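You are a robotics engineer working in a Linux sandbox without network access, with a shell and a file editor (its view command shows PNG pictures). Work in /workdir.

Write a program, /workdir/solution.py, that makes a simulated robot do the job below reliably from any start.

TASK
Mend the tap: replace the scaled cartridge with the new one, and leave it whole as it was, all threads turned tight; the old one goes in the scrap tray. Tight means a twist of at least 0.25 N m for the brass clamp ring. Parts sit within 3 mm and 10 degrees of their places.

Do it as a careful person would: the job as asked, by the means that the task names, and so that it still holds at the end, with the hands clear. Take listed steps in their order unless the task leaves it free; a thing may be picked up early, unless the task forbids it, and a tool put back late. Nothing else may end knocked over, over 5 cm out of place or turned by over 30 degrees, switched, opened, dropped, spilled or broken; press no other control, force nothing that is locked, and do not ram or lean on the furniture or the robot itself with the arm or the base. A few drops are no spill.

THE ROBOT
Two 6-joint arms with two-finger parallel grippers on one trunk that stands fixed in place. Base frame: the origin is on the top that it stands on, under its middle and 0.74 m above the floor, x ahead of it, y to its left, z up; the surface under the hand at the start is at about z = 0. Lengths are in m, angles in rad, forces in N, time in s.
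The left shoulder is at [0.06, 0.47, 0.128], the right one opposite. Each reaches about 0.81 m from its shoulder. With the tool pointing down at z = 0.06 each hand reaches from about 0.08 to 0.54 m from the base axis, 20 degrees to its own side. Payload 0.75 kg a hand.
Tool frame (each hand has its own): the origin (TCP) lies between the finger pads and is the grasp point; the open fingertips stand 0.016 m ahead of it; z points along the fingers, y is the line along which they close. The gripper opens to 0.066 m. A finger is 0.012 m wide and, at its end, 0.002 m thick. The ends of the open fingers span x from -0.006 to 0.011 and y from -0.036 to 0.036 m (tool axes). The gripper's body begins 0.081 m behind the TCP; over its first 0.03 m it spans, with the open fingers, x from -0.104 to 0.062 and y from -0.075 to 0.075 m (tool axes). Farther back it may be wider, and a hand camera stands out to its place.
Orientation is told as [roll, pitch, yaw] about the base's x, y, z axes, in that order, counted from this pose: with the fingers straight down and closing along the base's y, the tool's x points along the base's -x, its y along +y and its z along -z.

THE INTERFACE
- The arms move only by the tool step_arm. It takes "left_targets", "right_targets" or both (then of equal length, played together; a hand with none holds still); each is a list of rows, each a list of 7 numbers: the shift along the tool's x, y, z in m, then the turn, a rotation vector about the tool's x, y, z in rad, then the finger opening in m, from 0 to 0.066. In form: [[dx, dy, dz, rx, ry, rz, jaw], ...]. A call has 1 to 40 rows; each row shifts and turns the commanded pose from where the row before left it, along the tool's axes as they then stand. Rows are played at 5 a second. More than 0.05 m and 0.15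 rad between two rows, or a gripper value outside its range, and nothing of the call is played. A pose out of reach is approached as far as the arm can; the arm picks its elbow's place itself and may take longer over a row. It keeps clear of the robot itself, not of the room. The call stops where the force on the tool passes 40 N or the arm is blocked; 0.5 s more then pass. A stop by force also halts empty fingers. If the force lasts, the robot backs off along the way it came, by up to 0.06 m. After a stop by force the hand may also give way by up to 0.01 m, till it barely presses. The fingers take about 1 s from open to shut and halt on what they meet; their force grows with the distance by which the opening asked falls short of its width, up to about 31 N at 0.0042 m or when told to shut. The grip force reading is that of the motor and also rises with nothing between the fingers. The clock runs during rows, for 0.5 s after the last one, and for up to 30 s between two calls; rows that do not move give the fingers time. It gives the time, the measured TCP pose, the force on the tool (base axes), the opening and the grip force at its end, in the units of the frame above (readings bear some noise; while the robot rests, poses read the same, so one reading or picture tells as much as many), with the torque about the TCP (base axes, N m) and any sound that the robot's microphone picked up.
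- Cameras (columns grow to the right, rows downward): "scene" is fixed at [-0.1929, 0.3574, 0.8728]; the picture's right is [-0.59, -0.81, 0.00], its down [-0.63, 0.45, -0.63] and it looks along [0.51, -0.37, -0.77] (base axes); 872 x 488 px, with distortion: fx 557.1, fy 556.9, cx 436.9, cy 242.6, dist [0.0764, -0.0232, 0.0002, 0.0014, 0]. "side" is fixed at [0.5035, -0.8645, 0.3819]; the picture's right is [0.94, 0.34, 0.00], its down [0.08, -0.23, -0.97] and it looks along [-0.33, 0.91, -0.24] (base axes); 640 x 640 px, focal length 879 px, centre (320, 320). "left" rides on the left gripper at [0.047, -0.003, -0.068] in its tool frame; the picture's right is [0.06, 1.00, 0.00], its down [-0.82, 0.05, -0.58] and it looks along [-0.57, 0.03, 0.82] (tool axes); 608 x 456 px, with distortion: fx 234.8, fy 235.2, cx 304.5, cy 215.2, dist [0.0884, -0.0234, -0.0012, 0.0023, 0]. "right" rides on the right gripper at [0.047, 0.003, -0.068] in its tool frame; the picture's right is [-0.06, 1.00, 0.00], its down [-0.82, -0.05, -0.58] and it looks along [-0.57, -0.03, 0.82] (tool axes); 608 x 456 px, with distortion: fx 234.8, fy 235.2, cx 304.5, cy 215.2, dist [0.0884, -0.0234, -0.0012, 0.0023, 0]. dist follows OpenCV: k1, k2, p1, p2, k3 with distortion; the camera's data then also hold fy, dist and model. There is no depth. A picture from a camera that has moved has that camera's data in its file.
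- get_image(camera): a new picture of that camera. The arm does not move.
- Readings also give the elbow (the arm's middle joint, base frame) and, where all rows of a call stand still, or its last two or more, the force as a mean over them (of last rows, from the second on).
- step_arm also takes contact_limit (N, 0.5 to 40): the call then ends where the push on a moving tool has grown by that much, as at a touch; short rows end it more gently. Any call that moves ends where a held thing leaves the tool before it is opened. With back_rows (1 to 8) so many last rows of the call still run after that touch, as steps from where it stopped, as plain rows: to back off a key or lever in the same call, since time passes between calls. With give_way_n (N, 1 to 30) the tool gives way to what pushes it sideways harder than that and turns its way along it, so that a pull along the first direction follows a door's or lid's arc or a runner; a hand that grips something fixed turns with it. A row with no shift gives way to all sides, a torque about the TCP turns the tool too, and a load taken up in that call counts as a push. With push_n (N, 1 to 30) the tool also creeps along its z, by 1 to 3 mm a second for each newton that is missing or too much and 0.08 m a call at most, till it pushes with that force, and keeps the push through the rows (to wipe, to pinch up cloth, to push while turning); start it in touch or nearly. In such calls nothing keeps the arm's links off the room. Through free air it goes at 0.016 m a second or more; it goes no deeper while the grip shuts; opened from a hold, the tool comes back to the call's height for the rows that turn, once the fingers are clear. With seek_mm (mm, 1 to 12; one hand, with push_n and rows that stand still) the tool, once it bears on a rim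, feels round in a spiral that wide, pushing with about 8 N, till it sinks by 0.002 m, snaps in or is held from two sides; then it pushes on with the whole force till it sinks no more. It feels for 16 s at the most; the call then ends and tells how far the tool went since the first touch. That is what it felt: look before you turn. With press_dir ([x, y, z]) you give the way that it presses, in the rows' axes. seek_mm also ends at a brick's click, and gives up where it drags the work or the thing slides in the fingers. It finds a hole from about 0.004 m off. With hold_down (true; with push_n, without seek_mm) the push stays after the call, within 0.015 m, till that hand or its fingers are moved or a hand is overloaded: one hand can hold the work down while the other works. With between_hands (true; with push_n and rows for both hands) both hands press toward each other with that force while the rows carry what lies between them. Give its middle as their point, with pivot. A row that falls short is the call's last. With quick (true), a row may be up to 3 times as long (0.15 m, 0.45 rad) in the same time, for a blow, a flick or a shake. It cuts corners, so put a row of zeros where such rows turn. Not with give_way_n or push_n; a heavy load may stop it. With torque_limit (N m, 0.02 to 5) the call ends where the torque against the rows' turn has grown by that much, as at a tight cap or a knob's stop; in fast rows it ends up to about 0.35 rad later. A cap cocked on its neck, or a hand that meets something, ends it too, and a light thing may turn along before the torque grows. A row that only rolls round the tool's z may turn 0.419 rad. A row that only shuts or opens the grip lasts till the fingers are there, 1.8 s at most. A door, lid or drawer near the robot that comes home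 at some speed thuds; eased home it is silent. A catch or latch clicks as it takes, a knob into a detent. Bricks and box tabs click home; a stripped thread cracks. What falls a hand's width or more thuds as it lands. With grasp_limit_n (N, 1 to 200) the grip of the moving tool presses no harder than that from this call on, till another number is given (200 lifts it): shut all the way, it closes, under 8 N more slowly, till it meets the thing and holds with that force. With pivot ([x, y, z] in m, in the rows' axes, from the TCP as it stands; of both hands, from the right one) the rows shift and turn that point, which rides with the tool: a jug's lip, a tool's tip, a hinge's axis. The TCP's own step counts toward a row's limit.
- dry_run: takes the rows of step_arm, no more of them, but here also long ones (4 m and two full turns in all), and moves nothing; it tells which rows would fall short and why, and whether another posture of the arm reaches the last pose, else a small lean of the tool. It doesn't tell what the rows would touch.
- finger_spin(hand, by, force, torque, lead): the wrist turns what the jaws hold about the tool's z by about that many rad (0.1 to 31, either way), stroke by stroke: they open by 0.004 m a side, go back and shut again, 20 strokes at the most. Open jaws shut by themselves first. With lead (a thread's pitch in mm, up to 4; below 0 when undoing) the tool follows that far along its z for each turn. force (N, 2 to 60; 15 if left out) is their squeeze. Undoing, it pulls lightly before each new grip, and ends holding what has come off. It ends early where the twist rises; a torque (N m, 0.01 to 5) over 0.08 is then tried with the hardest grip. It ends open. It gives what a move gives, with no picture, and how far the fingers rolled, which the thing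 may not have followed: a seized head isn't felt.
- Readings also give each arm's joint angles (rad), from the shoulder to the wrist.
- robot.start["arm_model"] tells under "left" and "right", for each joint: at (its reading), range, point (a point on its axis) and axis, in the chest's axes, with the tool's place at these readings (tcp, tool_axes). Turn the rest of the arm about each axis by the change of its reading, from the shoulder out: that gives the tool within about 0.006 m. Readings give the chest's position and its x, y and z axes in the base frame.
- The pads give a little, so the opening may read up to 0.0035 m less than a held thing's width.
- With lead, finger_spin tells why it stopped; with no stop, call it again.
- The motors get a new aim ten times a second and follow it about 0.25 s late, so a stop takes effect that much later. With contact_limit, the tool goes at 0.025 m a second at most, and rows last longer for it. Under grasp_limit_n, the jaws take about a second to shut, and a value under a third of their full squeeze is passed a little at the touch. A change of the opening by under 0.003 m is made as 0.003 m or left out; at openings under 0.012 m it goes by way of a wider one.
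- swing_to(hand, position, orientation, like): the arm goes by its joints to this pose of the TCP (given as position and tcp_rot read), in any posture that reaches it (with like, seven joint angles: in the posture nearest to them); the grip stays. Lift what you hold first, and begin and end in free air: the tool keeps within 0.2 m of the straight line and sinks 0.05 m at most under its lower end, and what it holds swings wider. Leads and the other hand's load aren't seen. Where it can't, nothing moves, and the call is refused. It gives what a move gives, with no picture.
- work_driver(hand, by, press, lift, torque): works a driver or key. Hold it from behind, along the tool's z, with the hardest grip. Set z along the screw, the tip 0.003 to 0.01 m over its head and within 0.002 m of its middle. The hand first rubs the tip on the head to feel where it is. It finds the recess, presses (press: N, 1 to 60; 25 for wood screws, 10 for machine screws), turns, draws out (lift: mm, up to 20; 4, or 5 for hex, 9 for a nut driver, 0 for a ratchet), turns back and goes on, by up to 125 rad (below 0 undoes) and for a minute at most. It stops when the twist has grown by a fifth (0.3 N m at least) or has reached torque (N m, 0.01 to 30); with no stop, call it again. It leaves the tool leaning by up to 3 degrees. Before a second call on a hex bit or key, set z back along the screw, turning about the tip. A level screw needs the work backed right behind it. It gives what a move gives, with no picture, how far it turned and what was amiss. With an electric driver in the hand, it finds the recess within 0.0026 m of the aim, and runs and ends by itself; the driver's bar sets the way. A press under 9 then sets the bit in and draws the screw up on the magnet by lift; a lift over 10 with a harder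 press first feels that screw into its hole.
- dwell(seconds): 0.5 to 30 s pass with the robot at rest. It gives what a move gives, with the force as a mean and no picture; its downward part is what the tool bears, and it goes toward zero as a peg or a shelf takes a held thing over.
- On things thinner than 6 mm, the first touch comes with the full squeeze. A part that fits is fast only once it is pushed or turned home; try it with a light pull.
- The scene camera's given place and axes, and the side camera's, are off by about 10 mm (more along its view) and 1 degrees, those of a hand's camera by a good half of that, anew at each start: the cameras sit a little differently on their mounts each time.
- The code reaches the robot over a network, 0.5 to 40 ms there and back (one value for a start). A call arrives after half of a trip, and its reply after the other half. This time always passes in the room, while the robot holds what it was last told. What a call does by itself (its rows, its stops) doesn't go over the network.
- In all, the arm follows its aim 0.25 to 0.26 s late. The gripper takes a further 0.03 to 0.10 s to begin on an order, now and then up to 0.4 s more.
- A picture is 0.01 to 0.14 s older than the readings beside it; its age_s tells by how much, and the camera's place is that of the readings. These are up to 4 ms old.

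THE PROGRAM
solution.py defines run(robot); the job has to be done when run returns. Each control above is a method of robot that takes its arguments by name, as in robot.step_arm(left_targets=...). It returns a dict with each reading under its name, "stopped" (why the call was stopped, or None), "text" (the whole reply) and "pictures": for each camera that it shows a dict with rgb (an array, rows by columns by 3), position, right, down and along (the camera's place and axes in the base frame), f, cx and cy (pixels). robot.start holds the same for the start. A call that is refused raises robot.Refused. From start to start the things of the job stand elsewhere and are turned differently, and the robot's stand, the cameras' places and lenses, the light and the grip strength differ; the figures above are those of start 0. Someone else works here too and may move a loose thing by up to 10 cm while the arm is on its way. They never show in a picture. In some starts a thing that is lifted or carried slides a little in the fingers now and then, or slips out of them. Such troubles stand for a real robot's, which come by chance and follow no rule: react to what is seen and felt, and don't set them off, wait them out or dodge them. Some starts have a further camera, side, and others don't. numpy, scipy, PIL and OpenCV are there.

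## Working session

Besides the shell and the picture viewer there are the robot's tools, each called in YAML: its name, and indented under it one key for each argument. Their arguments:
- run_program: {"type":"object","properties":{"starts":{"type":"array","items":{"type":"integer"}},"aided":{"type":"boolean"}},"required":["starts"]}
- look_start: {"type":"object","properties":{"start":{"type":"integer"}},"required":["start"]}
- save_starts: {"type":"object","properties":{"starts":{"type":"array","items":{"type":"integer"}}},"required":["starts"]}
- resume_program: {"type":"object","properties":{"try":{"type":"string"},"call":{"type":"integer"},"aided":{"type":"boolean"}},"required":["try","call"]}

Start 0 reads:
time: 0.0
left_position: [0.2979, 0.2944, 0.3254]
left_tcp_rot: [0.005, 0.007, 0.0]
left_ft_force: [0.0, -0.3, 1.2]
left_moment: [0.02, 0.01, -0.03]
left_width: 0.066
left_finger_force: 0.0
left_joint angles: [0.637, -0.157, 0.0, 1.417, 0.0, 1.89, 0.635]
left_elbow: [0.0691, 0.4628, 0.434]
right_position: [0.3009, -0.4698, 0.326]
right_tcp_rot: [-0.001, 0.007, -0.002]
right_ft_force: [0.0, 0.4, 0.5]
right_moment: [0.01, 0.06, 0.01]
right_width: 0.066
right_finger_force: 0.1
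right_joint angles: [0.002, -0.335, 0.0, 1.583, -0.002, 1.901, 0.002]
right_elbow: [0.0179, -0.47, 0.431]
chest position: [-0.0001, 0.0001, 0.1281]
chest axes: [[1.0, 0.0, 0.0], [0.0, 1.0, 0.0], [0.0, 0.0, 1.0]]
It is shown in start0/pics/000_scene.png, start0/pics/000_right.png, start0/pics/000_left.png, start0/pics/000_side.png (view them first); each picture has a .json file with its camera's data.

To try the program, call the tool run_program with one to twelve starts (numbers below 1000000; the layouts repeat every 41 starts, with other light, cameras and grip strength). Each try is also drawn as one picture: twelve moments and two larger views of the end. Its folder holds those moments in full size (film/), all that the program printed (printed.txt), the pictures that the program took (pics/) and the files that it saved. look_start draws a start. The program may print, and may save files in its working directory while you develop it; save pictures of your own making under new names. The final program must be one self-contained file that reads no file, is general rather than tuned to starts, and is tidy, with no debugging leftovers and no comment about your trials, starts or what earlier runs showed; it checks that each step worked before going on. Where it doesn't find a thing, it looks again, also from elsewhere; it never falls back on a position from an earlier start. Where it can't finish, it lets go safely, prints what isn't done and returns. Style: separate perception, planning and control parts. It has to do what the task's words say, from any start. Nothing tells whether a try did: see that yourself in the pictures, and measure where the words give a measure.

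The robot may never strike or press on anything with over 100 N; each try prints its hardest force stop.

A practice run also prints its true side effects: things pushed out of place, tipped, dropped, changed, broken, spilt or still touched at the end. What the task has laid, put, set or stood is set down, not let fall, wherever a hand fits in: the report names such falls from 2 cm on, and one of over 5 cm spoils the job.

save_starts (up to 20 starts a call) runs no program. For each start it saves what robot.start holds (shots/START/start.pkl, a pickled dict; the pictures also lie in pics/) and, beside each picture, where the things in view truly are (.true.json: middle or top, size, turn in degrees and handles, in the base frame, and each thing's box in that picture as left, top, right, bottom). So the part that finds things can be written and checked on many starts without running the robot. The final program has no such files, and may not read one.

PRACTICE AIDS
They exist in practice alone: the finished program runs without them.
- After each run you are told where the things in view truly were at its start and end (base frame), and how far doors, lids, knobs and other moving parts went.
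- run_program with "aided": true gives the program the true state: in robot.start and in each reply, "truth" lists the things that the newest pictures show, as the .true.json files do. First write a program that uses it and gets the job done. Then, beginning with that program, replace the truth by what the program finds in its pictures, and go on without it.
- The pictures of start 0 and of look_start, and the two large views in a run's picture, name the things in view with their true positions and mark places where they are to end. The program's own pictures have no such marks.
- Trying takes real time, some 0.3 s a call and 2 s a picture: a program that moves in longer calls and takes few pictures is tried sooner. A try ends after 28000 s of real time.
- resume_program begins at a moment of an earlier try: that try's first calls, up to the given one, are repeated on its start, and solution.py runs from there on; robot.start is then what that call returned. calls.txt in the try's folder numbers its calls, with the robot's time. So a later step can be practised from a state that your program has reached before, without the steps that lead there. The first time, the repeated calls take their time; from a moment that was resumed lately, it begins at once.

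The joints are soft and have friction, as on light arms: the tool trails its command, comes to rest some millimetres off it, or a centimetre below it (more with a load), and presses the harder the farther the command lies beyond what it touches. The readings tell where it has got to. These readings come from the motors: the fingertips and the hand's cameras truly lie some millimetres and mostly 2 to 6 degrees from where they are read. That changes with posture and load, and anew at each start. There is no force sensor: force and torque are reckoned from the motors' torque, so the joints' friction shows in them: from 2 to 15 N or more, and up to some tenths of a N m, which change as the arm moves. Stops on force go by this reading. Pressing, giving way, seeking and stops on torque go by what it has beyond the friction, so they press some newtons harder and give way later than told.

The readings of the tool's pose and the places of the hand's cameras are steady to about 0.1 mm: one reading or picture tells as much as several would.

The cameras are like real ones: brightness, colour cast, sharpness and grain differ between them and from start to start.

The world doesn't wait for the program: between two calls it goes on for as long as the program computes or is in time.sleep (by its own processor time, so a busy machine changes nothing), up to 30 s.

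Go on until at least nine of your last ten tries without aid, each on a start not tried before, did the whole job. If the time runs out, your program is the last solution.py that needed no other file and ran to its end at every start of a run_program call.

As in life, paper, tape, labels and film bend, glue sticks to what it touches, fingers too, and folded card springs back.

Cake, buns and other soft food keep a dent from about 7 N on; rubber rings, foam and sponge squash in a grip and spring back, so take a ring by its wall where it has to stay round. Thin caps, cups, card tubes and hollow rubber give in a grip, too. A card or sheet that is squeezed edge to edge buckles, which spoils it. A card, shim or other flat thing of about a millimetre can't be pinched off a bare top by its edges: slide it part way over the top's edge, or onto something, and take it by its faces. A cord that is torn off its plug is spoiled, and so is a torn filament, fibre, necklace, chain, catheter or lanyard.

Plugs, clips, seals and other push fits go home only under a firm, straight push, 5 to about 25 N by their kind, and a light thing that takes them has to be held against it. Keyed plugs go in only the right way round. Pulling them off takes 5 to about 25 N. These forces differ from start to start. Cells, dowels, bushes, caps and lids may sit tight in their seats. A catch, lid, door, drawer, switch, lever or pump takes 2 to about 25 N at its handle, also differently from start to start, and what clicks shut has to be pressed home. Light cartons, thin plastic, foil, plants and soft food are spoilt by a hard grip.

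```bash
cd /workdir; ls -laR . | head -50; nproc; free -g; python3 -c "import sys, numpy, scipy, cv2; print(sys.version, numpy.__version__, scipy.__version__, cv2.__version__)"; for f in start0/pics/*.json; do echo $f; cat $f; echo; done
```

```text
.:
total 16
drwxr-xr-x  4 agent agent 4096 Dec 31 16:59 .
drwxr-xr-x 22 root  root  4096 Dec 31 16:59 ..
drwxr-xr-x  2 agent agent 4096 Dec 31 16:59 pics
drwxr-xr-x  3 agent agent 4096 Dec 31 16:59 start0

./pics:
total 8
drwxr-xr-x 2 agent agent 4096 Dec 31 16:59 .
drwxr-xr-x 4 agent agent 4096 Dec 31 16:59 ..

./start0:
total 12
drwxr-xr-x 3 agent agent 4096 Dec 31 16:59 .
drwxr-xr-x 4 agent agent 4096 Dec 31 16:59 ..
drwxr-xr-x 2 agent agent 4096 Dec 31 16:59 pics

./start0/pics:
total 1980
drwxr-xr-x 2 agent agent   4096 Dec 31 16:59 .
drwxr-xr-x 3 agent agent   4096 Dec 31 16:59 ..
-rw-r--r-- 1 agent agent    276 Jan  1  1970 000_left.json
-rw-r--r-- 1 agent agent 351098 Jan  1  1970 000_left.png
-rw-r--r-- 1 agent agent    277 Jan  1  1970 000_right.json
-rw-r--r-- 1 agent agent 406231 Jan  1  1970 000_right.png
-rw-r--r-- 1 agent agent    278 Jan  1  1970 000_scene.json
-rw-r--r-- 1 agent agent 672612 Jan  1  1970 000_scene.png
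-rw-r--r-- 1 agent agent    198 Jan  1  1970 000_side.json
-rw-r--r-- 1 agent agent 564901 Jan  1  1970 000_side.png
2
               total        used        free      shared  buff/cache   available
Mem:               3           0           3           0           0           3
Swap:              0           0           0
3.13.15 (main, Aug  5 2026, 12:25:43) [GCC 15.3.0] 2.3.5 1.16.1 4.12.0
start0/pics/000_left.json
{"position": [0.2519, 0.292, 0.3937], "right": [-0.0581, 0.9983, 0.0063], "down": [0.8201, 0.0441, 0.5706], "along": [0.5693, 0.0384, -0.8212], "f": 234.8, "cx": 304.5, "cy": 215.2, "fy": 235.2, "dist": [0.0884, -0.0234, -0.0012, 0.0023, 0], "model": "radial", "age_s": 0.028}
start0/pics/000_right.json
{"position": [0.2548, -0.4677, 0.3944], "right": [0.063, 0.998, -0.001], "down": [0.8194, -0.0513, 0.5708], "along": [0.5697, -0.0367, -0.8211], "f": 234.8, "cx": 304.5, "cy": 215.2, "fy": 235.2, "dist": [0.0884, -0.0234, -0.0012, 0.0023, 0], "model": "radial", "age_s": 0.027}
start0/pics/000_scene.json
{"position": [-0.1929, 0.3574, 0.8728], "right": [-0.5853, -0.8108, 0.0], "down": [-0.6265, 0.4523, -0.6347], "along": [0.5146, -0.3715, -0.7727], "f": 557.1, "cx": 436.9, "cy": 242.6, "fy": 556.9, "dist": [0.0764, -0.0232, 0.0002, 0.0014, 0], "model": "radial", "age_s": 0.088}
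start0/pics/000_side.json
{"position": [0.5035, -0.8645, 0.3819], "right": [0.9395, 0.3425, 0.0], "down": [0.0831, -0.2279, -0.9701], "along": [-0.3323, 0.9115, -0.2426], "f": 879.2, "cx": 320.0, "cy": 320.0, "age_s": 0.074}
```

View /workdir/start0/pics/000_scene.png

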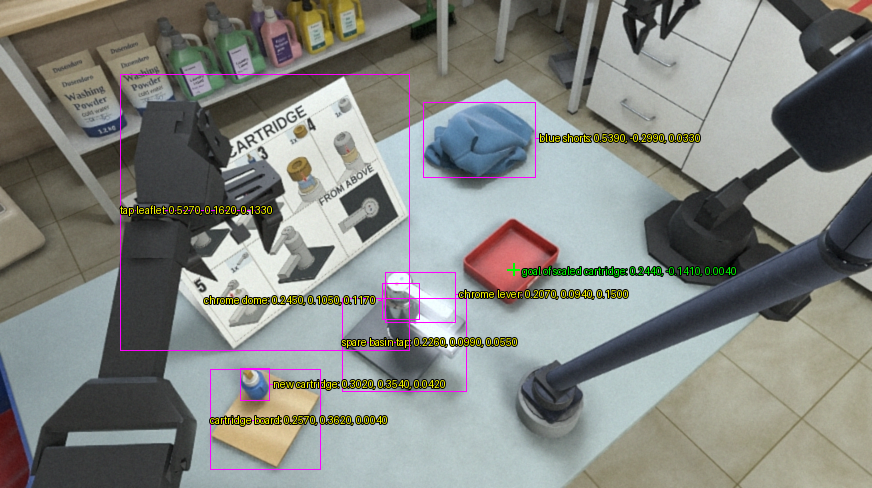

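View /workdir/start0/pics/000_right.png

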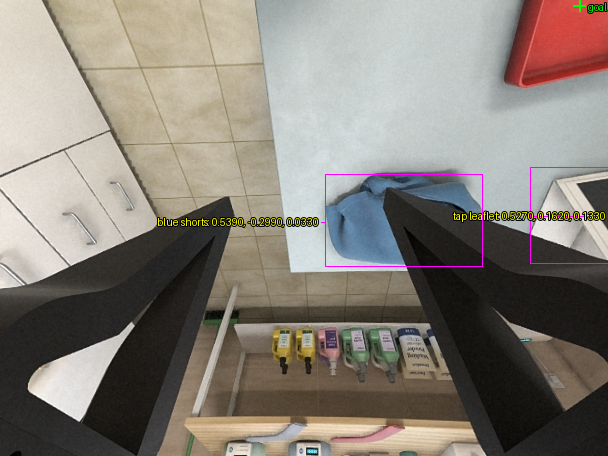

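View /workdir/start0/pics/000_left.png

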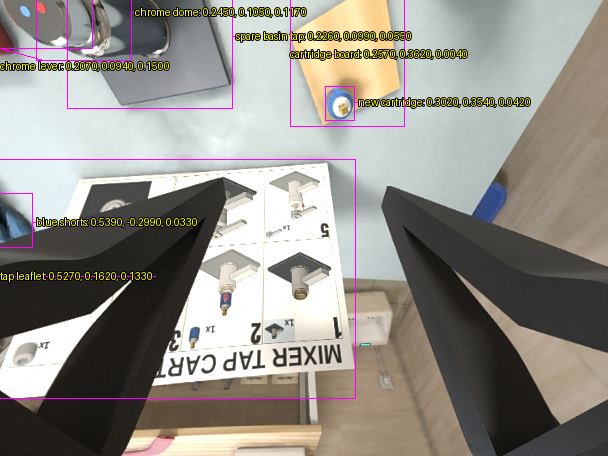

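View /workdir/start0/pics/000_side.png

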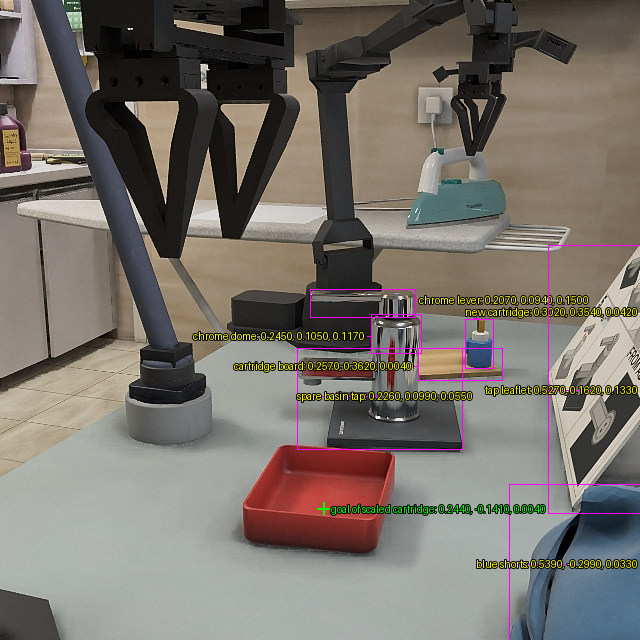

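save_starts:
  starts: [0,1,2,3,4,5,6,7,8,9,10,11,12,13,14,15,16,17,18,19]

```text
shots/0: start.pkl, pics/000_scene.true.json, pics/000_right.true.json, pics/000_left.true.json, pics/000_side.true.json
shots/1: start.pkl, pics/000_scene.true.json, pics/000_right.true.json, pics/000_left.true.json, pics/000_side.true.json
shots/2: start.pkl, pics/000_scene.true.json, pics/000_right.true.json, pics/000_left.true.json, pics/000_side.true.json
shots/3: start.pkl, pics/000_scene.true.json, pics/000_right.true.json, pics/000_left.true.json, pics/000_side.true.json
shots/4: start.pkl, pics/000_scene.true.json, pics/000_right.true.json, pics/000_left.true.json, pics/000_side.true.json
shots/5: start.pkl, pics/000_scene.true.json, pics/000_right.true.json, pics/000_left.true.json, pics/000_side.true.json
shots/6: start.pkl, pics/000_scene.true.json, pics/000_right.true.json, pics/000_left.true.json, pics/000_side.true.json
shots/7: start.pkl, pics/000_scene.true.json, pics/000_right.true.json, pics/000_left.true.json, pics/000_side.true.json
shots/8: start.pkl, pics/000_scene.true.json, pics/000_right.true.json, pics/000_left.true.json, pics/000_side.true.json
shots/9: start.pkl, pics/000_scene.true.json, pics/000_right.true.json, pics/000_left.true.json, pics/000_side.true.json
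shots/10: start.pkl, pics/000_scene.true.json, pics/000_right.true.json, pics/000_left.true.json, pics/000_side.true.json
shots/11: start.pkl, pics/000_scene.true.json, pics/000_right.true.json, pics/000_left.true.json, pics/000_side.true.json
shots/12: start.pkl, pics/000_scene.true.json, pics/000_right.true.json, pics/000_left.true.json, pics/000_side.true.json
shots/13: start.pkl, pics/000_scene.true.json, pics/000_right.true.json, pics/000_left.true.json, pics/000_side.true.json
shots/14: start.pkl, pics/000_scene.true.json, pics/000_right.true.json, pics/000_left.true.json, pics/000_side.true.json
shots/15: start.pkl, pics/000_scene.true.json, pics/000_right.true.json, pics/000_left.true.json, pics/000_side.true.json
shots/16: start.pkl, pics/000_scene.true.json, pics/000_right.true.json, pics/000_left.true.json, pics/000_side.true.json
shots/17: start.pkl, pics/000_scene.true.json, pics/000_right.true.json, pics/000_left.true.json, pics/000_side.true.json
shots/18: start.pkl, pics/000_scene.true.json, pics/000_right.true.json, pics/000_left.true.json, pics/000_side.true.json
shots/19: start.pkl, pics/000_scene.true.json, pics/000_right.true.json, pics/000_left.true.json, pics/000_side.true.json
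```

```bash
cd /workdir; ls -R shots/0; for f in shots/0/pics/*.true.json; do echo $f; cat $f; echo; done; python3 -c "
import pickle
d=pickle.load(open('shots/0/start.pkl','rb'))
for k,v in d.items():
    if k=='pictures':
        for c,p in v.items():
            print(c,{kk:(vv if kk!='rgb' else vv.shape) for kk,vv in p.items()})
    else: print(k,repr(v))
"
```

```text
shots/0:
pics
start.pkl

shots/0/pics:
000_left.json
000_left.png
000_left.true.json
000_right.json
000_right.png
000_right.true.json
000_scene.json
000_scene.png
000_scene.true.json
000_side.json
000_side.png
000_side.true.json
shots/0/pics/000_left.true.json
{"time_s": 0.0, "things": [{"name": "spare basin tap", "centre": [0.226, 0.099, 0.055], "size": [0.16, 0.19, 0.11], "yaw": -75.0, "tilt": 0, "foot_top_z": [0.0, 0.11], "box": [67, -32, 232, 108]}, {"name": "new cartridge", "centre": [0.302, 0.354, 0.042], "size": [0.038, 0.035, 0.068], "yaw": -153.0, "tilt": 0, "foot_top_z": [0.008, 0.076], "box": [325, 86, 354, 120]}, {"name": "chrome dome", "centre": [0.245, 0.105, 0.117], "size": [0.058, 0.058, 0.038], "yaw": -75.0, "tilt": 0, "foot_top_z": [0.098, 0.136], "box": [36, -32, 131, 60]}, {"name": "chrome lever", "centre": [0.207, 0.094, 0.15], "size": [0.042, 0.121, 0.024], "yaw": -75.0, "tilt": 0, "foot_top_z": [0.138, 0.162], "box": [-5, -32, 92, 48]}, {"name": "scrap", "top": [0.244, -0.141, 0.004], "size": [0.144, 0.114], "yaw": -81.0}, {"name": "cartridge board", "centre": [0.257, 0.362, 0.004], "size": [0.12, 0.12, 0.008], "yaw": -61.0, "tilt": 0, "foot_top_z": [0.0, 0.008], "box": [290, -23, 404, 126]}, {"name": "tap leaflet", "centre": [0.527, 0.162, 0.133], "size": [0.42, 0.193, 0.265], "yaw": -81.0, "tilt": 0, "foot_top_z": [0.0, 0.265], "box": [-6, 159, 355, 398]}, {"name": "blue shorts",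 "centre": [0.539, -0.299, 0.033], "corners": [[0.446, -0.225, 0.034], [0.501, -0.449, 0.002], [0.62, -0.423, 0.003], [0.593, -0.194, 0.001]], "top_z": 0.115, "own_corners": [[0.493, -0.289, 0.001], [0.502, -0.419, 0.001], [0.607, -0.417, 0.006], [0.632, -0.269, 0.002]], "lies_open": 0.18, "neck": [0.559, -0.375, 0.001], "box": [-22, 193, 32, 247]}]}
shots/0/pics/000_right.true.json
{"time_s": 0.0, "things": [{"name": "spare basin tap", "centre": [0.226, 0.099, 0.055], "size": [0.16, 0.19, 0.11], "yaw": -75.0, "tilt": 0, "foot_top_z": [0.0, 0.11]}, {"name": "new cartridge", "centre": [0.302, 0.354, 0.042], "size": [0.038, 0.035, 0.068], "yaw": -153.0, "tilt": 0, "foot_top_z": [0.008, 0.076]}, {"name": "chrome dome", "centre": [0.245, 0.105, 0.117], "size": [0.058, 0.058, 0.038], "yaw": -75.0, "tilt": 0, "foot_top_z": [0.098, 0.136]}, {"name": "chrome lever", "centre": [0.207, 0.094, 0.15], "size": [0.042, 0.121, 0.024], "yaw": -75.0, "tilt": 0, "foot_top_z": [0.138, 0.162]}, {"name": "scrap", "top": [0.244, -0.141, 0.004], "size": [0.144, 0.114], "yaw": -81.0}, {"name": "cartridge board", "centre": [0.257, 0.362, 0.004], "size": [0.12, 0.12, 0.008], "yaw": -61.0, "tilt": 0, "foot_top_z": [0.0, 0.008]}, {"name": "tap leaflet", "centre": [0.527, 0.162, 0.133], "size": [0.42, 0.193, 0.265], "yaw": -81.0, "tilt": 0, "foot_top_z": [0.0, 0.265], "box": [530, 167, 637, 263]}, {"name": "blue shorts", "centre": [0.539, -0.299, 0.033], "corners": [[0.446, -0.225, 0.034], [0.501, -0.449, 0.002], [0.62, -0.423, 0.003], [0.593, -0.194, 0.001]], "top_z": 0.115, "own_corners": [[0.493, -0.289, 0.001], [0.502, -0.419, 0.001], [0.607, -0.417, 0.006], [0.632, -0.269, 0.002]], "lies_open": 0.18, "neck": [0.559, -0.375, 0.001], "box": [325, 174, 482, 266]}]}
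shots/0/pics/000_scene.true.json
{"time_s": 0.0, "things": [{"name": "spare basin tap", "centre": [0.226, 0.099, 0.055], "size": [0.16, 0.19, 0.11], "yaw": -75.0, "tilt": 0, "foot_top_z": [0.0, 0.11], "box": [342, 298, 466, 391]}, {"name": "new cartridge", "centre": [0.302, 0.354, 0.042], "size": [0.038, 0.035, 0.068], "yaw": -153.0, "tilt": 0, "foot_top_z": [0.008, 0.076], "box": [240, 368, 269, 400]}, {"name": "chrome dome", "centre": [0.245, 0.105, 0.117], "size": [0.058, 0.058, 0.038], "yaw": -75.0, "tilt": 0, "foot_top_z": [0.098, 0.136], "box": [382, 283, 419, 319]}, {"name": "chrome lever", "centre": [0.207, 0.094, 0.15], "size": [0.042, 0.121, 0.024], "yaw": -75.0, "tilt": 0, "foot_top_z": [0.138, 0.162], "box": [385, 272, 455, 322]}, {"name": "scrap", "top": [0.244, -0.141, 0.004], "size": [0.144, 0.114], "yaw": -81.0}, {"name": "cartridge board", "centre": [0.257, 0.362, 0.004], "size": [0.12, 0.12, 0.008], "yaw": -61.0, "tilt": 0, "foot_top_z": [0.0, 0.008], "box": [210, 369, 320, 469]}, {"name": "tap leaflet", "centre": [0.527, 0.162, 0.133], "size": [0.42, 0.193, 0.265], "yaw": -81.0, "tilt": 0, "foot_top_z": [0.0, 0.265], "box": [120, 74, 409, 350]}, {"name": "blue shorts", "centre": [0.539, -0.299, 0.033], "corners": [[0.446, -0.225, 0.034], [0.501, -0.449, 0.002], [0.62, -0.423, 0.003], [0.593, -0.194, 0.001]], "top_z": 0.115, "own_corners": [[0.493, -0.289, 0.001], [0.502, -0.419, 0.001], [0.607, -0.417, 0.006], [0.632, -0.269, 0.002]], "lies_open": 0.18, "neck": [0.559, -0.375, 0.001], "box": [423, 102, 535, 177]}]}
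shots/0/pics/000_side.true.json
{"time_s": 0.0, "things": [{"name": "spare basin tap", "centre": [0.226, 0.099, 0.055], "size": [0.16, 0.19, 0.11], "yaw": -75.0, "tilt": 0, "foot_top_z": [0.0, 0.11], "box": [297, 348, 462, 449]}, {"name": "new cartridge", "centre": [0.302, 0.354, 0.042], "size": [0.038, 0.035, 0.068], "yaw": -153.0, "tilt": 0, "foot_top_z": [0.008, 0.076], "box": [465, 319, 493, 368]}, {"name": "chrome dome", "centre": [0.245, 0.105, 0.117], "size": [0.058, 0.058, 0.038], "yaw": -75.0, "tilt": 0, "foot_top_z": [0.098, 0.136], "box": [371, 314, 421, 353]}, {"name": "chrome lever", "centre": [0.207, 0.094, 0.15], "size": [0.042, 0.121, 0.024], "yaw": -75.0, "tilt": 0, "foot_top_z": [0.138, 0.162], "box": [310, 289, 415, 317]}, {"name": "scrap", "top": [0.244, -0.141, 0.004], "size": [0.144, 0.114], "yaw": -81.0}, {"name": "cartridge board", "centre": [0.257, 0.362, 0.004], "size": [0.12, 0.12, 0.008], "yaw": -61.0, "tilt": 0, "foot_top_z": [0.0, 0.008], "box": [418, 348, 502, 380]}, {"name": "tap leaflet", "centre": [0.527, 0.162, 0.133], "size": [0.42, 0.193, 0.265], "yaw": -81.0, "tilt": 0, "foot_top_z": [0.0, 0.265], "box": [548, 245, 640, 513]}, {"name": "blue shorts", "centre": [0.539, -0.299, 0.033], "corners": [[0.446, -0.225, 0.034], [0.501, -0.449, 0.002], [0.62, -0.423, 0.003], [0.593, -0.194, 0.001]], "top_z": 0.115, "own_corners": [[0.493, -0.289, 0.001], [0.502, -0.419, 0.001], [0.607, -0.417, 0.006], [0.632, -0.269, 0.002]], "lies_open": 0.18, "neck": [0.559, -0.375, 0.001], "box": [509, 484, 640, 640]}]}
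stopped None
text 'time: 0.0\nleft_position: [0.2979, 0.2944, 0.3254]\nleft_tcp_rot: [0.005, 0.007, 0.0]\nleft_ft_force: [0.0, -0.3, 1.2]\nleft_moment: [0.02, 0.01, -0.03]\nleft_width: 0.066\nleft_finger_force: 0.0\nleft_joint angles: [0.637, -0.157, 0.0, 1.417, 0.0, 1.89, 0.635]\nleft_elbow: [0.0691, 0.4628, 0.434]\nright_position: [0.3009, -0.4698, 0.326]\nright_tcp_rot: [-0.001, 0.007, -0.002]\nright_ft_force: [0.0, 0.4, 0.5]\nright_moment: [0.01, 0.06, 0.01]\nright_width: 0.066\nright_finger_force: 0.1\nright_joint angles: [0.002, -0.335, 0.0, 1.583, -0.002, 1.901, 0.002]\nright_elbow: [0.0179, -0.47, 0.431]\nchest position: [-0.0001, 0.0001, 0.1281]\nchest axes: [[1.0, 0.0, 0.0], [0.0, 1.0, 0.0], [0.0, 0.0, 1.0]]'
time 0.0
left_position [0.2979, 0.2944, 0.3254]
left_tcp_rot [0.005, 0.007, 0.0]
left_ft_force [0.0, -0.3, 1.2]
left_moment [0.02, 0.01, -0.03]
left_width 0.066
left_finger_force 0.0
left_joint angles [0.637, -0.157, 0.0, 1.417, 0.0, 1.89, 0.635]
left_elbow [0.0691, 0.4628, 0.434]
right_position [0.3009, -0.4698, 0.326]
right_tcp_rot [-0.001, 0.007, -0.002]
right_ft_force [0.0, 0.4, 0.5]
right_moment [0.01, 0.06, 0.01]
right_width 0.066
right_finger_force 0.1
right_joint angles [0.002, -0.335, 0.0, 1.583, -0.002, 1.901, 0.002]
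right_elbow [0.0179, -0.47, 0.431]
chest position [-0.0001, 0.0001, 0.1281]
chest axes [[1.0, 0.0, 0.0], [0.0, 1.0, 0.0], [0.0, 0.0, 1.0]]
scene {'position': array([-0.1929,  0.3574,  0.8728]), 'right': array([-0.5853, -0.8108,  0.    ]), 'down': array([-0.6265,  0.4523, -0.6347]), 'along': array([ 0.5146, -0.3715, -0.7727]), 'f': 557.1, 'cx': 436.9, 'cy': 242.6, 'fy': 556.9, 'dist': array([ 0.0764, -0.0232,  0.0002,  0.0014,  0.    ]), 'model': 'radial', 'age_s': 0.088, 'rgb': (488, 872, 3)}
right {'position': array([ 0.2548, -0.4677,  0.3944]), 'right': array([ 0.063,  0.998, -0.001]), 'down': array([ 0.8194, -0.0513,  0.5708]), 'along': array([ 0.5697, -0.0367, -0.8211]), 'f': 234.8, 'cx': 304.5, 'cy': 215.2, 'fy': 235.2, 'dist': array([ 0.0884, -0.0234, -0.0012,  0.0023,  0.    ]), 'model': 'radial', 'age_s': 0.027, 'rgb': (456, 608, 3)}
left {'position': array([0.2519, 0.292 , 0.3937]), 'right': array([-0.0581,  0.9983,  0.0063]), 'down': array([0.8201, 0.0441, 0.5706]), 'along': array([ 0.5693,  0.0384, -0.8212]), 'f': 234.8, 'cx': 304.5, 'cy': 215.2, 'fy': 235.2, 'dist': array([ 0.0884, -0.0234, -0.0012,  0.0023,  0.    ]), 'model': 'radial', 'age_s': 0.028, 'rgb': (456, 608, 3)}
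side {'position': array([ 0.5035, -0.8645,  0.3819]), 'right': array([0.9395, 0.3425, 0.    ]), 'down': array([ 0.0831, -0.2279, -0.9701]), 'along': array([-0.3323,  0.9115, -0.2426]), 'f': 879.2, 'cx': 320.0, 'cy': 320.0, 'age_s': 0.074, 'rgb': (640, 640, 3)}
arm_model {'left': {'at': [0.63652, -0.15743, 0.00017, 1.41791, -0.00017, 1.89089, 0.63495], 'range': [[-3.05433, 3.05433], [-1.81514, 1.22173], [0.0, 0.0], [0.03491, 3.10669], [-3.05433, 3.05433], [-1.8326, 2.19911], [-3.05433, 3.05433]], 'point': [[0.06, 0.47, -0.048], [0.06, 0.47, 0.0], [0.06, 0.47, 0.0], [0.0695, 0.463, 0.3057], [0.2227, 0.3498, 0.3667], [0.2992, 0.2932, 0.3973], [0.2984, 0.2938, 0.2925]], 'axis': [[0.0, 0.0, -1.0], [0.5943, 0.8042, 0.0], [0.0, 0.0, 0.0], [0.5943, 0.8042, 0.0], [-0.7658, 0.566, -0.3053], [0.5943, 0.8043, 0.0002], [0.0078, -0.006, 1.0]], 'slides': [False, False, False, False, False, False, False], 'tcp': [0.2978, 0.2944, 0.1975], 'tool_axes': [[-1.0, 0.0005, 0.007], [0.0006, 1.0, 0.006], [-0.007, 0.006, -1.0]]}, 'right': {'at': [0.00105, -0.33493, 0.0, 1.58371, -0.00087, 1.89997, 0.00209], 'range': [[-3.05433, 3.05433], [-1.81514, 1.22173], [0.0, 0.0], [0.03491, 3.10669], [-3.05433, 3.05433], [-1.8326, 2.19911], [-3.05433, 3.05433]], 'point': [[0.06, -0.47, -0.048], [0.06, -0.47, 0.0], [0.06, -0.47, 0.0], [0.0176, -0.47, 0.3029], [0.2074, -0.4698, 0.3662], [0.3022, -0.4697, 0.3979], [0.3015, -0.4698, 0.2931]], 'axis': [[0.0, 0.0, 1.0], [-0.0011, 1.0, 0.0], [0.0, 0.0, 0.0], [-0.0011, 1.0, 0.0], [0.9486, 0.001, 0.3165], [-0.0008, 1.0, -0.0009], [-0.0072, -0.0009, -1.0]], 'slides': [False, False, False, False, False, False, False], 'tcp': [0.3009, -0.4699, 0.1981], 'tool_axes': [[-1.0, 0.0021, 0.0064], [0.0021, 1.0, -0.0009], [-0.0064, -0.0009, -1.0]]}}
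```

save_starts:
  starts: [20,21,22,23,24,25,26,27,28,29,30,31,32,33,34,35,36,37,38,39]

```text
shots/20: start.pkl, pics/000_scene.true.json, pics/000_right.true.json, pics/000_left.true.json, pics/000_side.true.json
shots/21: start.pkl, pics/000_scene.true.json, pics/000_right.true.json, pics/000_left.true.json, pics/000_side.true.json
shots/22: start.pkl, pics/000_scene.true.json, pics/000_right.true.json, pics/000_left.true.json, pics/000_side.true.json
shots/23: start.pkl, pics/000_scene.true.json, pics/000_right.true.json, pics/000_left.true.json, pics/000_side.true.json
shots/24: start.pkl, pics/000_scene.true.json, pics/000_right.true.json, pics/000_left.true.json, pics/000_side.true.json
shots/25: start.pkl, pics/000_scene.true.json, pics/000_right.true.json, pics/000_left.true.json, pics/000_side.true.json
shots/26: start.pkl, pics/000_scene.true.json, pics/000_right.true.json, pics/000_left.true.json, pics/000_side.true.json
shots/27: start.pkl, pics/000_scene.true.json, pics/000_right.true.json, pics/000_left.true.json, pics/000_side.true.json
shots/28: start.pkl, pics/000_scene.true.json, pics/000_right.true.json, pics/000_left.true.json, pics/000_side.true.json
shots/29: start.pkl, pics/000_scene.true.json, pics/000_right.true.json, pics/000_left.true.json, pics/000_side.true.json
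shots/30: start.pkl, pics/000_scene.true.json, pics/000_right.true.json, pics/000_left.true.json, pics/000_side.true.json
shots/31: start.pkl, pics/000_scene.true.json, pics/000_right.true.json, pics/000_left.true.json, pics/000_side.true.json
shots/32: start.pkl, pics/000_scene.true.json, pics/000_right.true.json, pics/000_left.true.json, pics/000_side.true.json
shots/33: start.pkl, pics/000_scene.true.json, pics/000_right.true.json, pics/000_left.true.json, pics/000_side.true.json
shots/34: start.pkl, pics/000_scene.true.json, pics/000_right.true.json, pics/000_left.true.json, pics/000_side.true.json
shots/35: start.pkl, pics/000_scene.true.json, pics/000_right.true.json, pics/000_left.true.json, pics/000_side.true.json
shots/36: start.pkl, pics/000_scene.true.json, pics/000_right.true.json, pics/000_left.true.json, pics/000_side.true.json
shots/37: start.pkl, pics/000_scene.true.json, pics/000_right.true.json, pics/000_left.true.json, pics/000_side.true.json
shots/38: start.pkl, pics/000_scene.true.json, pics/000_right.true.json, pics/000_left.true.json, pics/000_side.true.json
shots/39: start.pkl, pics/000_scene.true.json, pics/000_right.true.json, pics/000_left.true.json, pics/000_side.true.json
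```

save_starts:
  starts: [40,41,42,43,44,45,46,47,48,49,50,51,52,53,54,55,56,57,58,59]

```text
shots/40: start.pkl, pics/000_scene.true.json, pics/000_right.true.json, pics/000_left.true.json, pics/000_side.true.json
shots/41: start.pkl, pics/000_scene.true.json, pics/000_right.true.json, pics/000_left.true.json, pics/000_side.true.json
shots/42: start.pkl, pics/000_scene.true.json, pics/000_right.true.json, pics/000_left.true.json, pics/000_side.true.json
shots/43: start.pkl, pics/000_scene.true.json, pics/000_right.true.json, pics/000_left.true.json, pics/000_side.true.json
shots/44: start.pkl, pics/000_scene.true.json, pics/000_right.true.json, pics/000_left.true.json, pics/000_side.true.json
shots/45: start.pkl, pics/000_scene.true.json, pics/000_right.true.json, pics/000_left.true.json, pics/000_side.true.json
shots/46: start.pkl, pics/000_scene.true.json, pics/000_right.true.json, pics/000_left.true.json, pics/000_side.true.json
shots/47: start.pkl, pics/000_scene.true.json, pics/000_right.true.json, pics/000_left.true.json, pics/000_side.true.json
shots/48: start.pkl, pics/000_scene.true.json, pics/000_right.true.json, pics/000_left.true.json, pics/000_side.true.json
shots/49: start.pkl, pics/000_scene.true.json, pics/000_right.true.json, pics/000_left.true.json, pics/000_side.true.json
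shots/50: start.pkl, pics/000_scene.true.json, pics/000_right.true.json, pics/000_left.true.json, pics/000_side.true.json
shots/51: start.pkl, pics/000_scene.true.json, pics/000_right.true.json, pics/000_left.true.json, pics/000_side.true.json
shots/52: start.pkl, pics/000_scene.true.json, pics/000_right.true.json, pics/000_left.true.json, pics/000_side.true.json
shots/53: start.pkl, pics/000_scene.true.json, pics/000_right.true.json, pics/000_left.true.json, pics/000_side.true.json
shots/54: start.pkl, pics/000_scene.true.json, pics/000_right.true.json, pics/000_left.true.json, pics/000_side.true.json
shots/55: start.pkl, pics/000_scene.true.json, pics/000_right.true.json, pics/000_left.true.json, pics/000_side.true.json
shots/56: start.pkl, pics/000_scene.true.json, pics/000_right.true.json, pics/000_left.true.json, pics/000_side.true.json
shots/57: start.pkl, pics/000_scene.true.json, pics/000_right.true.json, pics/000_left.true.json, pics/000_side.true.json
shots/58: start.pkl, pics/000_scene.true.json, pics/000_right.true.json, pics/000_left.true.json, pics/000_side.true.json
shots/59: start.pkl, pics/000_scene.true.json, pics/000_right.true.json, pics/000_left.true.json, pics/000_side.true.json
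```

```bash
cd /workdir; cat > t_list.py <<'E'
import pickle, json, glob, numpy as np
for s in range(60):
    d=pickle.load(open(f'shots/{s}/start.pkl','rb'))
    t=json.load(open(f'shots/{s}/pics/000_scene.true.json'))['things']
    T={x['name']:x for x in t}
    def g(n):
        x=T.get(n)
        if x is None: return '--'
        c=x.get('centre',x.get('top'))
        return f"({c[0]:.3f},{c[1]:.3f},{c[2]:.3f} y{x['yaw']:.0f})"
    others=[n for n in T if n not in('spare basin tap','new cartridge','chrome dome','chrome lever','scrap','cartridge board','tap leaflet')]
    print(s,''.join(k[:2] for k in d['pictures']),'dome',g('chrome dome'),'lev',g('chrome lever'),'new',g('new cartridge'),'brd',g('cartridge board'),'scr',g('scrap'),'leaf',g('tap leaflet'),others)
E
python3 t_list.py
```

```text
0 scrilesi dome (0.245,0.105,0.117 y-75) lev (0.207,0.094,0.150 y-75) new (0.302,0.354,0.042 y-153) brd (0.257,0.362,0.004 y-61) scr (0.244,-0.141,0.004 y-81) leaf (0.527,0.162,0.133 y-81) ['blue shorts']
1 scrilesi dome (0.269,0.043,0.117 y-47) lev (0.240,0.016,0.150 y-47) new (0.302,0.287,0.042 y96) brd (0.251,0.252,0.004 y-116) scr (0.287,-0.262,0.004 y-112) leaf (0.528,0.009,0.133 y-88) ['scrap tray']
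2 scrilesi dome (0.210,0.039,0.117 y-76) lev (0.172,0.029,0.150 y-76) new (0.300,0.222,0.042 y-152) brd (0.296,0.266,0.004 y-111) scr (0.303,-0.281,0.004 y-118) leaf (0.553,0.013,0.133 y-83) ['scrap tray']
3 scrilesi dome (0.238,0.041,0.117 y-114) lev (0.202,0.057,0.150 y-114) new (0.151,0.339,0.017 y96) brd (0.264,0.380,0.004 y-75) scr (0.314,-0.257,0.004 y-96) leaf (0.532,0.119,0.133 y-90) ['scrap tray', 'blue shorts']
4 scrilesi dome (0.258,0.034,0.117 y-59) lev (0.224,0.014,0.150 y-59) new (0.209,0.283,0.034 y9) brd (0.278,0.390,0.004 y-82) scr (0.291,-0.230,0.004 y-70) leaf (0.528,0.161,0.133 y-75) ['scrap tray', 'blue shorts']
5 scrilesi dome (0.200,0.008,0.117 y-91) lev (0.160,0.009,0.150 y-91) new (0.148,0.183,0.018 y-58) brd (0.272,0.263,0.004 y-103) scr (0.241,-0.192,0.004 y-108) leaf (0.527,0.063,0.133 y-101) ['scrap tray', 'blue shorts']
6 scrilesi dome (0.195,0.067,0.117 y-157) lev (0.180,0.103,0.150 y-157) new (0.237,0.453,0.034 y-93) brd (0.191,0.337,0.004 y-87) scr (0.250,-0.181,0.004 y-86) leaf -- ['blue shorts', 'scrap tray']
7 scrilesi dome (0.209,0.012,0.117 y-154) lev (0.191,0.048,0.150 y-154) new (0.186,0.257,0.034 y25) brd (0.257,0.389,0.004 y-65) scr (0.255,-0.211,0.004 y-63) leaf (0.540,0.100,0.133 y-93) ['scrap tray', 'blue shorts']
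8 scrilesi dome (0.318,-0.003,0.117 y-38) lev (0.294,-0.034,0.150 y-38) new (0.349,0.225,0.042 y-112) brd (0.337,0.284,0.004 y-108) scr (0.301,-0.346,0.004 y-58) leaf (0.559,-0.036,0.133 y-86) ['scrap tray', 'blue shorts']
9 scrilesi dome (0.254,0.095,0.117 y-62) lev (0.219,0.076,0.150 y-62) new (0.376,0.266,0.034 y-84) brd (0.281,0.382,0.004 y-84) scr (0.262,-0.243,0.004 y-81) leaf (0.559,0.105,0.133 y-83) ['scrap tray', 'blue shorts']
10 scrilesi dome (0.207,0.067,0.117 y-61) lev (0.172,0.048,0.150 y-61) new (0.378,0.311,0.034 y14) brd (0.258,0.378,0.004 y-73) scr (0.321,-0.229,0.004 y-74) leaf (0.578,0.043,0.133 y-91) ['scrap tray', 'blue shorts']
11 scrilesi dome (0.192,-0.066,0.117 y-98) lev (0.152,-0.060,0.150 y-98) new (0.127,0.160,0.034 y-62) brd (0.317,0.248,0.004 y-94) scr (0.237,-0.292,0.004 y-59) leaf (0.529,-0.032,0.133 y-90) ['scrap tray', 'blue shorts', 'iron']
12 scrilesi dome (0.314,0.008,0.117 y-68) lev (0.278,-0.006,0.150 y-68) new (0.159,0.338,0.018 y81) brd (0.268,0.265,0.004 y-95) scr (0.289,-0.354,0.004 y-114) leaf (0.548,-0.057,0.133 y-86) ['scrap tray']
13 scrilesi dome (0.224,-0.032,0.117 y-69) lev (0.187,-0.046,0.150 y-69) new (0.315,0.203,0.034 y-75) brd (0.191,0.286,0.004 y-101) scr (0.259,-0.257,0.004 y-76) leaf (0.498,0.097,0.133 y-83) ['scrap tray', 'blue shorts']
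14 scrilesi dome (0.308,-0.053,0.117 y-132) lev (0.278,-0.026,0.150 y-132) new (0.259,0.317,0.042 y-11) brd (0.242,0.260,0.004 y-64) scr (0.288,-0.361,0.004 y-79) leaf (0.547,-0.021,0.133 y-91) ['scrap tray', 'blue shorts']
15 scrilesi dome (0.217,-0.054,0.117 y-69) lev (0.180,-0.068,0.150 y-69) new (0.336,0.177,0.037 y13) brd (0.318,0.277,0.004 y-115) scr (0.274,-0.285,0.004 y-85) leaf (0.571,0.045,0.133 y-86) ['scrap tray', 'blue shorts']
16 scrilesi dome (0.263,0.062,0.117 y-107) lev (0.225,0.074,0.150 y-107) new (0.133,0.253,0.034 y-165) brd (0.279,0.288,0.004 y-96) scr (0.211,-0.281,0.004 y-112) leaf (0.510,0.016,0.133 y-84) ['scrap tray', 'blue shorts']
17 scrilesi dome (0.246,0.017,0.117 y-66) lev (0.209,0.001,0.150 y-66) new (0.269,0.257,0.042 y-24) brd (0.318,0.208,0.004 y-90) scr (0.267,-0.257,0.004 y-66) leaf (0.538,0.046,0.133 y-87) ['scrap tray']
18 scrilesi dome (0.195,-0.028,0.117 y-75) lev (0.157,-0.037,0.150 y-75) new (0.200,0.321,0.016 y-108) brd (0.294,0.244,0.004 y-109) scr (0.275,-0.321,0.004 y-90) leaf (0.536,-0.025,0.133 y-86) ['scrap tray', 'blue shorts']
19 scrilesi dome (0.258,0.038,0.117 y-67) lev (0.222,0.023,0.150 y-67) new (0.214,0.365,0.042 y13) brd (0.220,0.309,0.004 y-63) scr (0.218,-0.273,0.004 y-117) leaf (0.500,0.054,0.133 y-82) ['scrap tray', 'blue shorts']
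20 scrilesi dome (0.214,-0.019,0.117 y-55) lev (0.181,-0.041,0.150 y-55) new (0.102,0.332,0.034 y-109) brd (0.232,0.275,0.004 y-57) scr (0.208,-0.290,0.004 y-58) leaf (0.460,0.021,0.133 y-95) ['scrap tray', 'blue shorts']
21 scrilesi dome (0.308,-0.015,0.117 y-94) lev (0.269,-0.012,0.150 y-94) new (0.261,0.332,0.042 y40) brd (0.266,0.292,0.004 y-111) scr (0.276,-0.339,0.004 y-68) leaf (0.520,-0.024,0.133 y-95) ['scrap tray', 'blue shorts']
22 scrilesi dome (0.196,-0.008,0.117 y-85) lev (0.157,-0.012,0.150 y-85) new (0.257,0.260,0.042 y87) brd (0.285,0.232,0.004 y-92) scr (0.307,-0.240,0.004 y-100) leaf (0.523,0.135,0.133 y-86) ['scrap tray', 'blue shorts']
23 scrilesi dome (0.209,-0.026,0.117 y-51) lev (0.179,-0.051,0.150 y-51) new (0.312,0.292,0.019 y62) brd (0.190,0.314,0.004 y-108) scr (0.183,-0.256,0.004 y-93) leaf (0.513,0.099,0.133 y-88) ['scrap tray', 'blue shorts']
24 scrilesi dome (0.288,-0.012,0.117 y-113) lev (0.252,0.003,0.150 y-113) new (0.297,0.227,0.042 y94) brd (0.317,0.279,0.004 y-100) scr (0.246,-0.220,0.004 y-82) leaf (0.543,0.029,0.133 y-102) ['scrap tray', 'blue shorts']
25 scrilesi dome (0.274,0.095,0.117 y-83) lev (0.235,0.090,0.150 y-83) new (0.183,0.330,0.042 y-176) brd (0.223,0.298,0.004 y-73) scr (0.183,-0.279,0.004 y-60) leaf (0.511,0.113,0.133 y-93) ['blue shorts', 'scrap tray']
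26 scrilesi dome (0.208,0.069,0.117 y-59) lev (0.174,0.049,0.150 y-59) new (0.188,0.309,0.037 y-178) brd (0.271,0.324,0.004 y-73) scr (0.247,-0.230,0.004 y-63) leaf (0.529,0.143,0.133 y-91) ['scrap tray', 'blue shorts']
27 scrilesi dome (0.222,0.023,0.117 y-76) lev (0.183,0.013,0.150 y-76) new (0.177,0.351,0.034 y-128) brd (0.297,0.362,0.004 y-75) scr (0.273,-0.264,0.004 y-118) leaf (0.540,0.082,0.133 y-77) ['scrap tray', 'blue shorts']
28 scrilesi dome (0.251,0.027,0.117 y-60) lev (0.217,0.007,0.150 y-60) new (0.265,0.344,0.042 y79) brd (0.234,0.309,0.004 y-88) scr (0.230,-0.233,0.004 y-128) leaf (0.513,0.049,0.133 y-90) ['scrap tray', 'blue shorts']
29 scrilesi dome (0.208,-0.012,0.117 y-57) lev (0.175,-0.033,0.150 y-57) new (0.326,0.302,0.019 y106) brd (0.223,0.243,0.004 y-67) scr (0.257,-0.246,0.004 y-77) leaf (0.486,0.059,0.133 y-83) ['scrap tray', 'blue shorts']
30 scrilesi dome (0.222,0.031,0.117 y-113) lev (0.186,0.046,0.150 y-113) new (0.394,0.215,0.037 y106) brd (0.311,0.262,0.004 y-89) scr (0.263,-0.242,0.004 y-93) leaf (0.564,0.016,0.133 y-90) ['scrap tray']
31 scrilesi dome (0.201,0.027,0.117 y-56) lev (0.168,0.005,0.150 y-56) new (0.218,0.225,0.018 y4) brd (0.276,0.340,0.004 y-101) scr (0.180,-0.260,0.004 y-106) leaf (0.469,0.068,0.133 y-87) ['scrap tray', 'blue shorts']
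32 scrilesi dome (0.338,0.053,0.117 y-100) lev (0.299,0.060,0.150 y-100) new (0.357,0.220,0.034 y-48) brd (0.243,0.236,0.004 y-96) scr (0.270,-0.290,0.004 y-83) leaf (0.579,-0.001,0.133 y-88) ['scrap tray']
33 scrilesi dome (0.211,0.066,0.117 y-132) lev (0.182,0.092,0.150 y-132) new (0.335,0.247,0.034 y-122) brd (0.292,0.346,0.004 y-89) scr (0.264,-0.230,0.004 y-101) leaf (0.532,0.107,0.133 y-76) ['scrap tray', 'blue shorts']
34 scrilesi dome (0.289,-0.072,0.117 y-62) lev (0.254,-0.091,0.150 y-62) new (0.310,0.298,0.042 y-78) brd (0.300,0.255,0.004 y-114) scr (0.328,-0.348,0.004 y-85) leaf (0.543,0.076,0.133 y-86) ['scrap tray', 'blue shorts']
35 scrilesi dome (0.205,0.034,0.117 y-72) lev (0.167,0.022,0.150 y-72) new (0.337,0.149,0.034 y105) brd (0.186,0.260,0.004 y-60) scr (0.294,-0.326,0.004 y-81) leaf (0.512,0.027,0.133 y-85) ['scrap tray', 'blue shorts']
36 scrilesi dome (0.210,-0.086,0.117 y-142) lev (0.185,-0.055,0.150 y-142) new (0.277,0.297,0.042 y103) brd (0.311,0.231,0.004 y-100) scr (0.334,-0.335,0.004 y-76) leaf (0.561,-0.066,0.133 y-89) ['scrap tray', 'blue shorts']
37 scrilesi dome (0.334,0.143,0.117 y-90) lev (0.294,0.144,0.150 y-90) new (0.221,0.409,0.034 y8) brd (0.367,0.353,0.004 y-119) scr (0.276,-0.145,0.004 y-64) leaf -- ['blue shorts']
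38 scrilesi dome (0.260,-0.043,0.117 y-121) lev (0.226,-0.022,0.150 y-121) new (0.327,0.361,0.019 y104) brd (0.320,0.227,0.004 y-59) scr (0.264,-0.306,0.004 y-90) leaf (0.548,0.014,0.133 y-94) ['scrap tray', 'blue shorts']
39 scrilesi dome (0.206,0.041,0.117 y-111) lev (0.169,0.055,0.150 y-111) new (0.321,0.342,0.042 y-38) brd (0.270,0.308,0.004 y-76) scr (0.237,-0.242,0.004 y-70) leaf (0.525,0.051,0.133 y-85) ['scrap tray', 'blue shorts']
40 scrilesi dome (0.280,-0.046,0.117 y-82) lev (0.241,-0.052,0.150 y-82) new (0.341,0.270,0.042 y25) brd (0.292,0.294,0.004 y-90) scr (0.337,-0.261,0.004 y-85) leaf (0.546,0.012,0.133 y-90) ['scrap tray', 'blue shorts']
41 scrilesi dome (0.245,0.105,0.117 y-75) lev (0.207,0.094,0.150 y-75) new (0.302,0.354,0.042 y-153) brd (0.257,0.362,0.004 y-61) scr (0.244,-0.141,0.004 y-81) leaf (0.527,0.162,0.133 y-81) ['blue shorts']
42 scrilesi dome (0.269,0.043,0.117 y-47) lev (0.240,0.016,0.150 y-47) new (0.302,0.287,0.042 y96) brd (0.251,0.252,0.004 y-116) scr (0.287,-0.262,0.004 y-112) leaf (0.528,0.009,0.133 y-88) ['scrap tray', 'blue shorts']
43 scrilesi dome (0.210,0.039,0.117 y-76) lev (0.172,0.029,0.150 y-76) new (0.300,0.222,0.042 y-152) brd (0.296,0.266,0.004 y-111) scr (0.303,-0.281,0.004 y-118) leaf (0.553,0.013,0.133 y-83) ['scrap tray']
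44 scrilesi dome (0.238,0.040,0.117 y-114) lev (0.202,0.057,0.150 y-114) new (0.151,0.339,0.017 y96) brd (0.264,0.380,0.004 y-75) scr (0.314,-0.257,0.004 y-96) leaf (0.532,0.119,0.133 y-90) ['scrap tray', 'blue shorts']
45 scrilesi dome (0.258,0.034,0.117 y-59) lev (0.224,0.014,0.150 y-59) new (0.209,0.283,0.034 y9) brd (0.278,0.390,0.004 y-82) scr (0.291,-0.230,0.004 y-70) leaf (0.528,0.160,0.133 y-75) ['scrap tray', 'blue shorts']
46 scrilesi dome (0.200,0.008,0.117 y-91) lev (0.160,0.009,0.150 y-91) new (0.148,0.183,0.018 y-58) brd (0.272,0.263,0.004 y-103) scr (0.241,-0.192,0.004 y-108) leaf (0.527,0.063,0.133 y-101) ['scrap tray']
47 scrilesi dome (0.195,0.067,0.117 y-157) lev (0.180,0.103,0.150 y-157) new (0.237,0.453,0.034 y-93) brd (0.191,0.337,0.004 y-87) scr (0.250,-0.181,0.004 y-86) leaf -- ['blue shorts', 'scrap tray']
48 scrilesi dome (0.209,0.012,0.117 y-154) lev (0.191,0.048,0.150 y-154) new (0.186,0.257,0.034 y25) brd (0.257,0.389,0.004 y-65) scr (0.255,-0.211,0.004 y-63) leaf (0.540,0.099,0.133 y-93) ['scrap tray', 'blue shorts']
49 scrilesi dome (0.318,-0.004,0.117 y-38) lev (0.294,-0.035,0.150 y-38) new (0.349,0.225,0.042 y-112) brd (0.337,0.284,0.004 y-108) scr (0.300,-0.346,0.004 y-58) leaf (0.559,-0.036,0.133 y-86) ['scrap tray', 'blue shorts']
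50 scrilesi dome (0.254,0.095,0.117 y-62) lev (0.219,0.076,0.150 y-62) new (0.376,0.266,0.034 y-84) brd (0.281,0.382,0.004 y-84) scr (0.262,-0.243,0.004 y-81) leaf (0.559,0.105,0.133 y-83) ['scrap tray', 'blue shorts']
51 scrilesi dome (0.207,0.067,0.117 y-61) lev (0.172,0.048,0.150 y-61) new (0.378,0.311,0.034 y14) brd (0.259,0.378,0.004 y-73) scr (0.320,-0.229,0.004 y-74) leaf (0.578,0.042,0.133 y-91) ['scrap tray', 'blue shorts']
52 scrilesi dome (0.192,-0.066,0.117 y-98) lev (0.152,-0.060,0.150 y-98) new (0.127,0.160,0.034 y-62) brd (0.317,0.248,0.004 y-94) scr (0.237,-0.292,0.004 y-59) leaf (0.529,-0.032,0.133 y-90) ['scrap tray', 'blue shorts']
53 scrilesi dome (0.314,0.008,0.117 y-68) lev (0.278,-0.006,0.150 y-68) new (0.159,0.338,0.018 y81) brd (0.268,0.265,0.004 y-95) scr (0.289,-0.354,0.004 y-114) leaf (0.548,-0.057,0.133 y-86) ['scrap tray', 'blue shorts']
54 scrilesi dome (0.224,-0.032,0.117 y-69) lev (0.187,-0.046,0.150 y-69) new (0.315,0.203,0.034 y-75) brd (0.191,0.286,0.004 y-101) scr (0.259,-0.257,0.004 y-76) leaf (0.498,0.097,0.133 y-83) ['scrap tray', 'blue shorts']
55 scrilesi dome (0.308,-0.053,0.117 y-132) lev (0.278,-0.026,0.150 y-132) new (0.259,0.317,0.042 y-11) brd (0.242,0.260,0.004 y-64) scr (0.288,-0.361,0.004 y-79) leaf (0.547,-0.021,0.133 y-91) ['scrap tray', 'blue shorts']
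56 scrilesi dome (0.217,-0.054,0.117 y-69) lev (0.180,-0.068,0.150 y-69) new (0.336,0.177,0.037 y13) brd (0.318,0.277,0.004 y-115) scr (0.274,-0.285,0.004 y-85) leaf (0.571,0.045,0.133 y-86) ['scrap tray', 'blue shorts']
57 scrilesi dome (0.263,0.062,0.117 y-107) lev (0.225,0.074,0.150 y-107) new (0.133,0.253,0.034 y-165) brd (0.279,0.288,0.004 y-96) scr (0.211,-0.281,0.004 y-112) leaf (0.510,0.016,0.133 y-84) ['blue shorts', 'scrap tray']
58 scrilesi dome (0.246,0.017,0.117 y-66) lev (0.209,0.001,0.150 y-66) new (0.269,0.257,0.042 y-24) brd (0.318,0.208,0.004 y-90) scr (0.267,-0.257,0.004 y-66) leaf (0.538,0.046,0.133 y-87) ['scrap tray']
59 scrilesi dome (0.195,-0.028,0.117 y-75) lev (0.157,-0.038,0.150 y-75) new (0.200,0.321,0.016 y-108) brd (0.294,0.244,0.004 y-109) scr (0.275,-0.321,0.004 y-90) leaf (0.536,-0.025,0.133 y-86) ['scrap tray', 'blue shorts']
```

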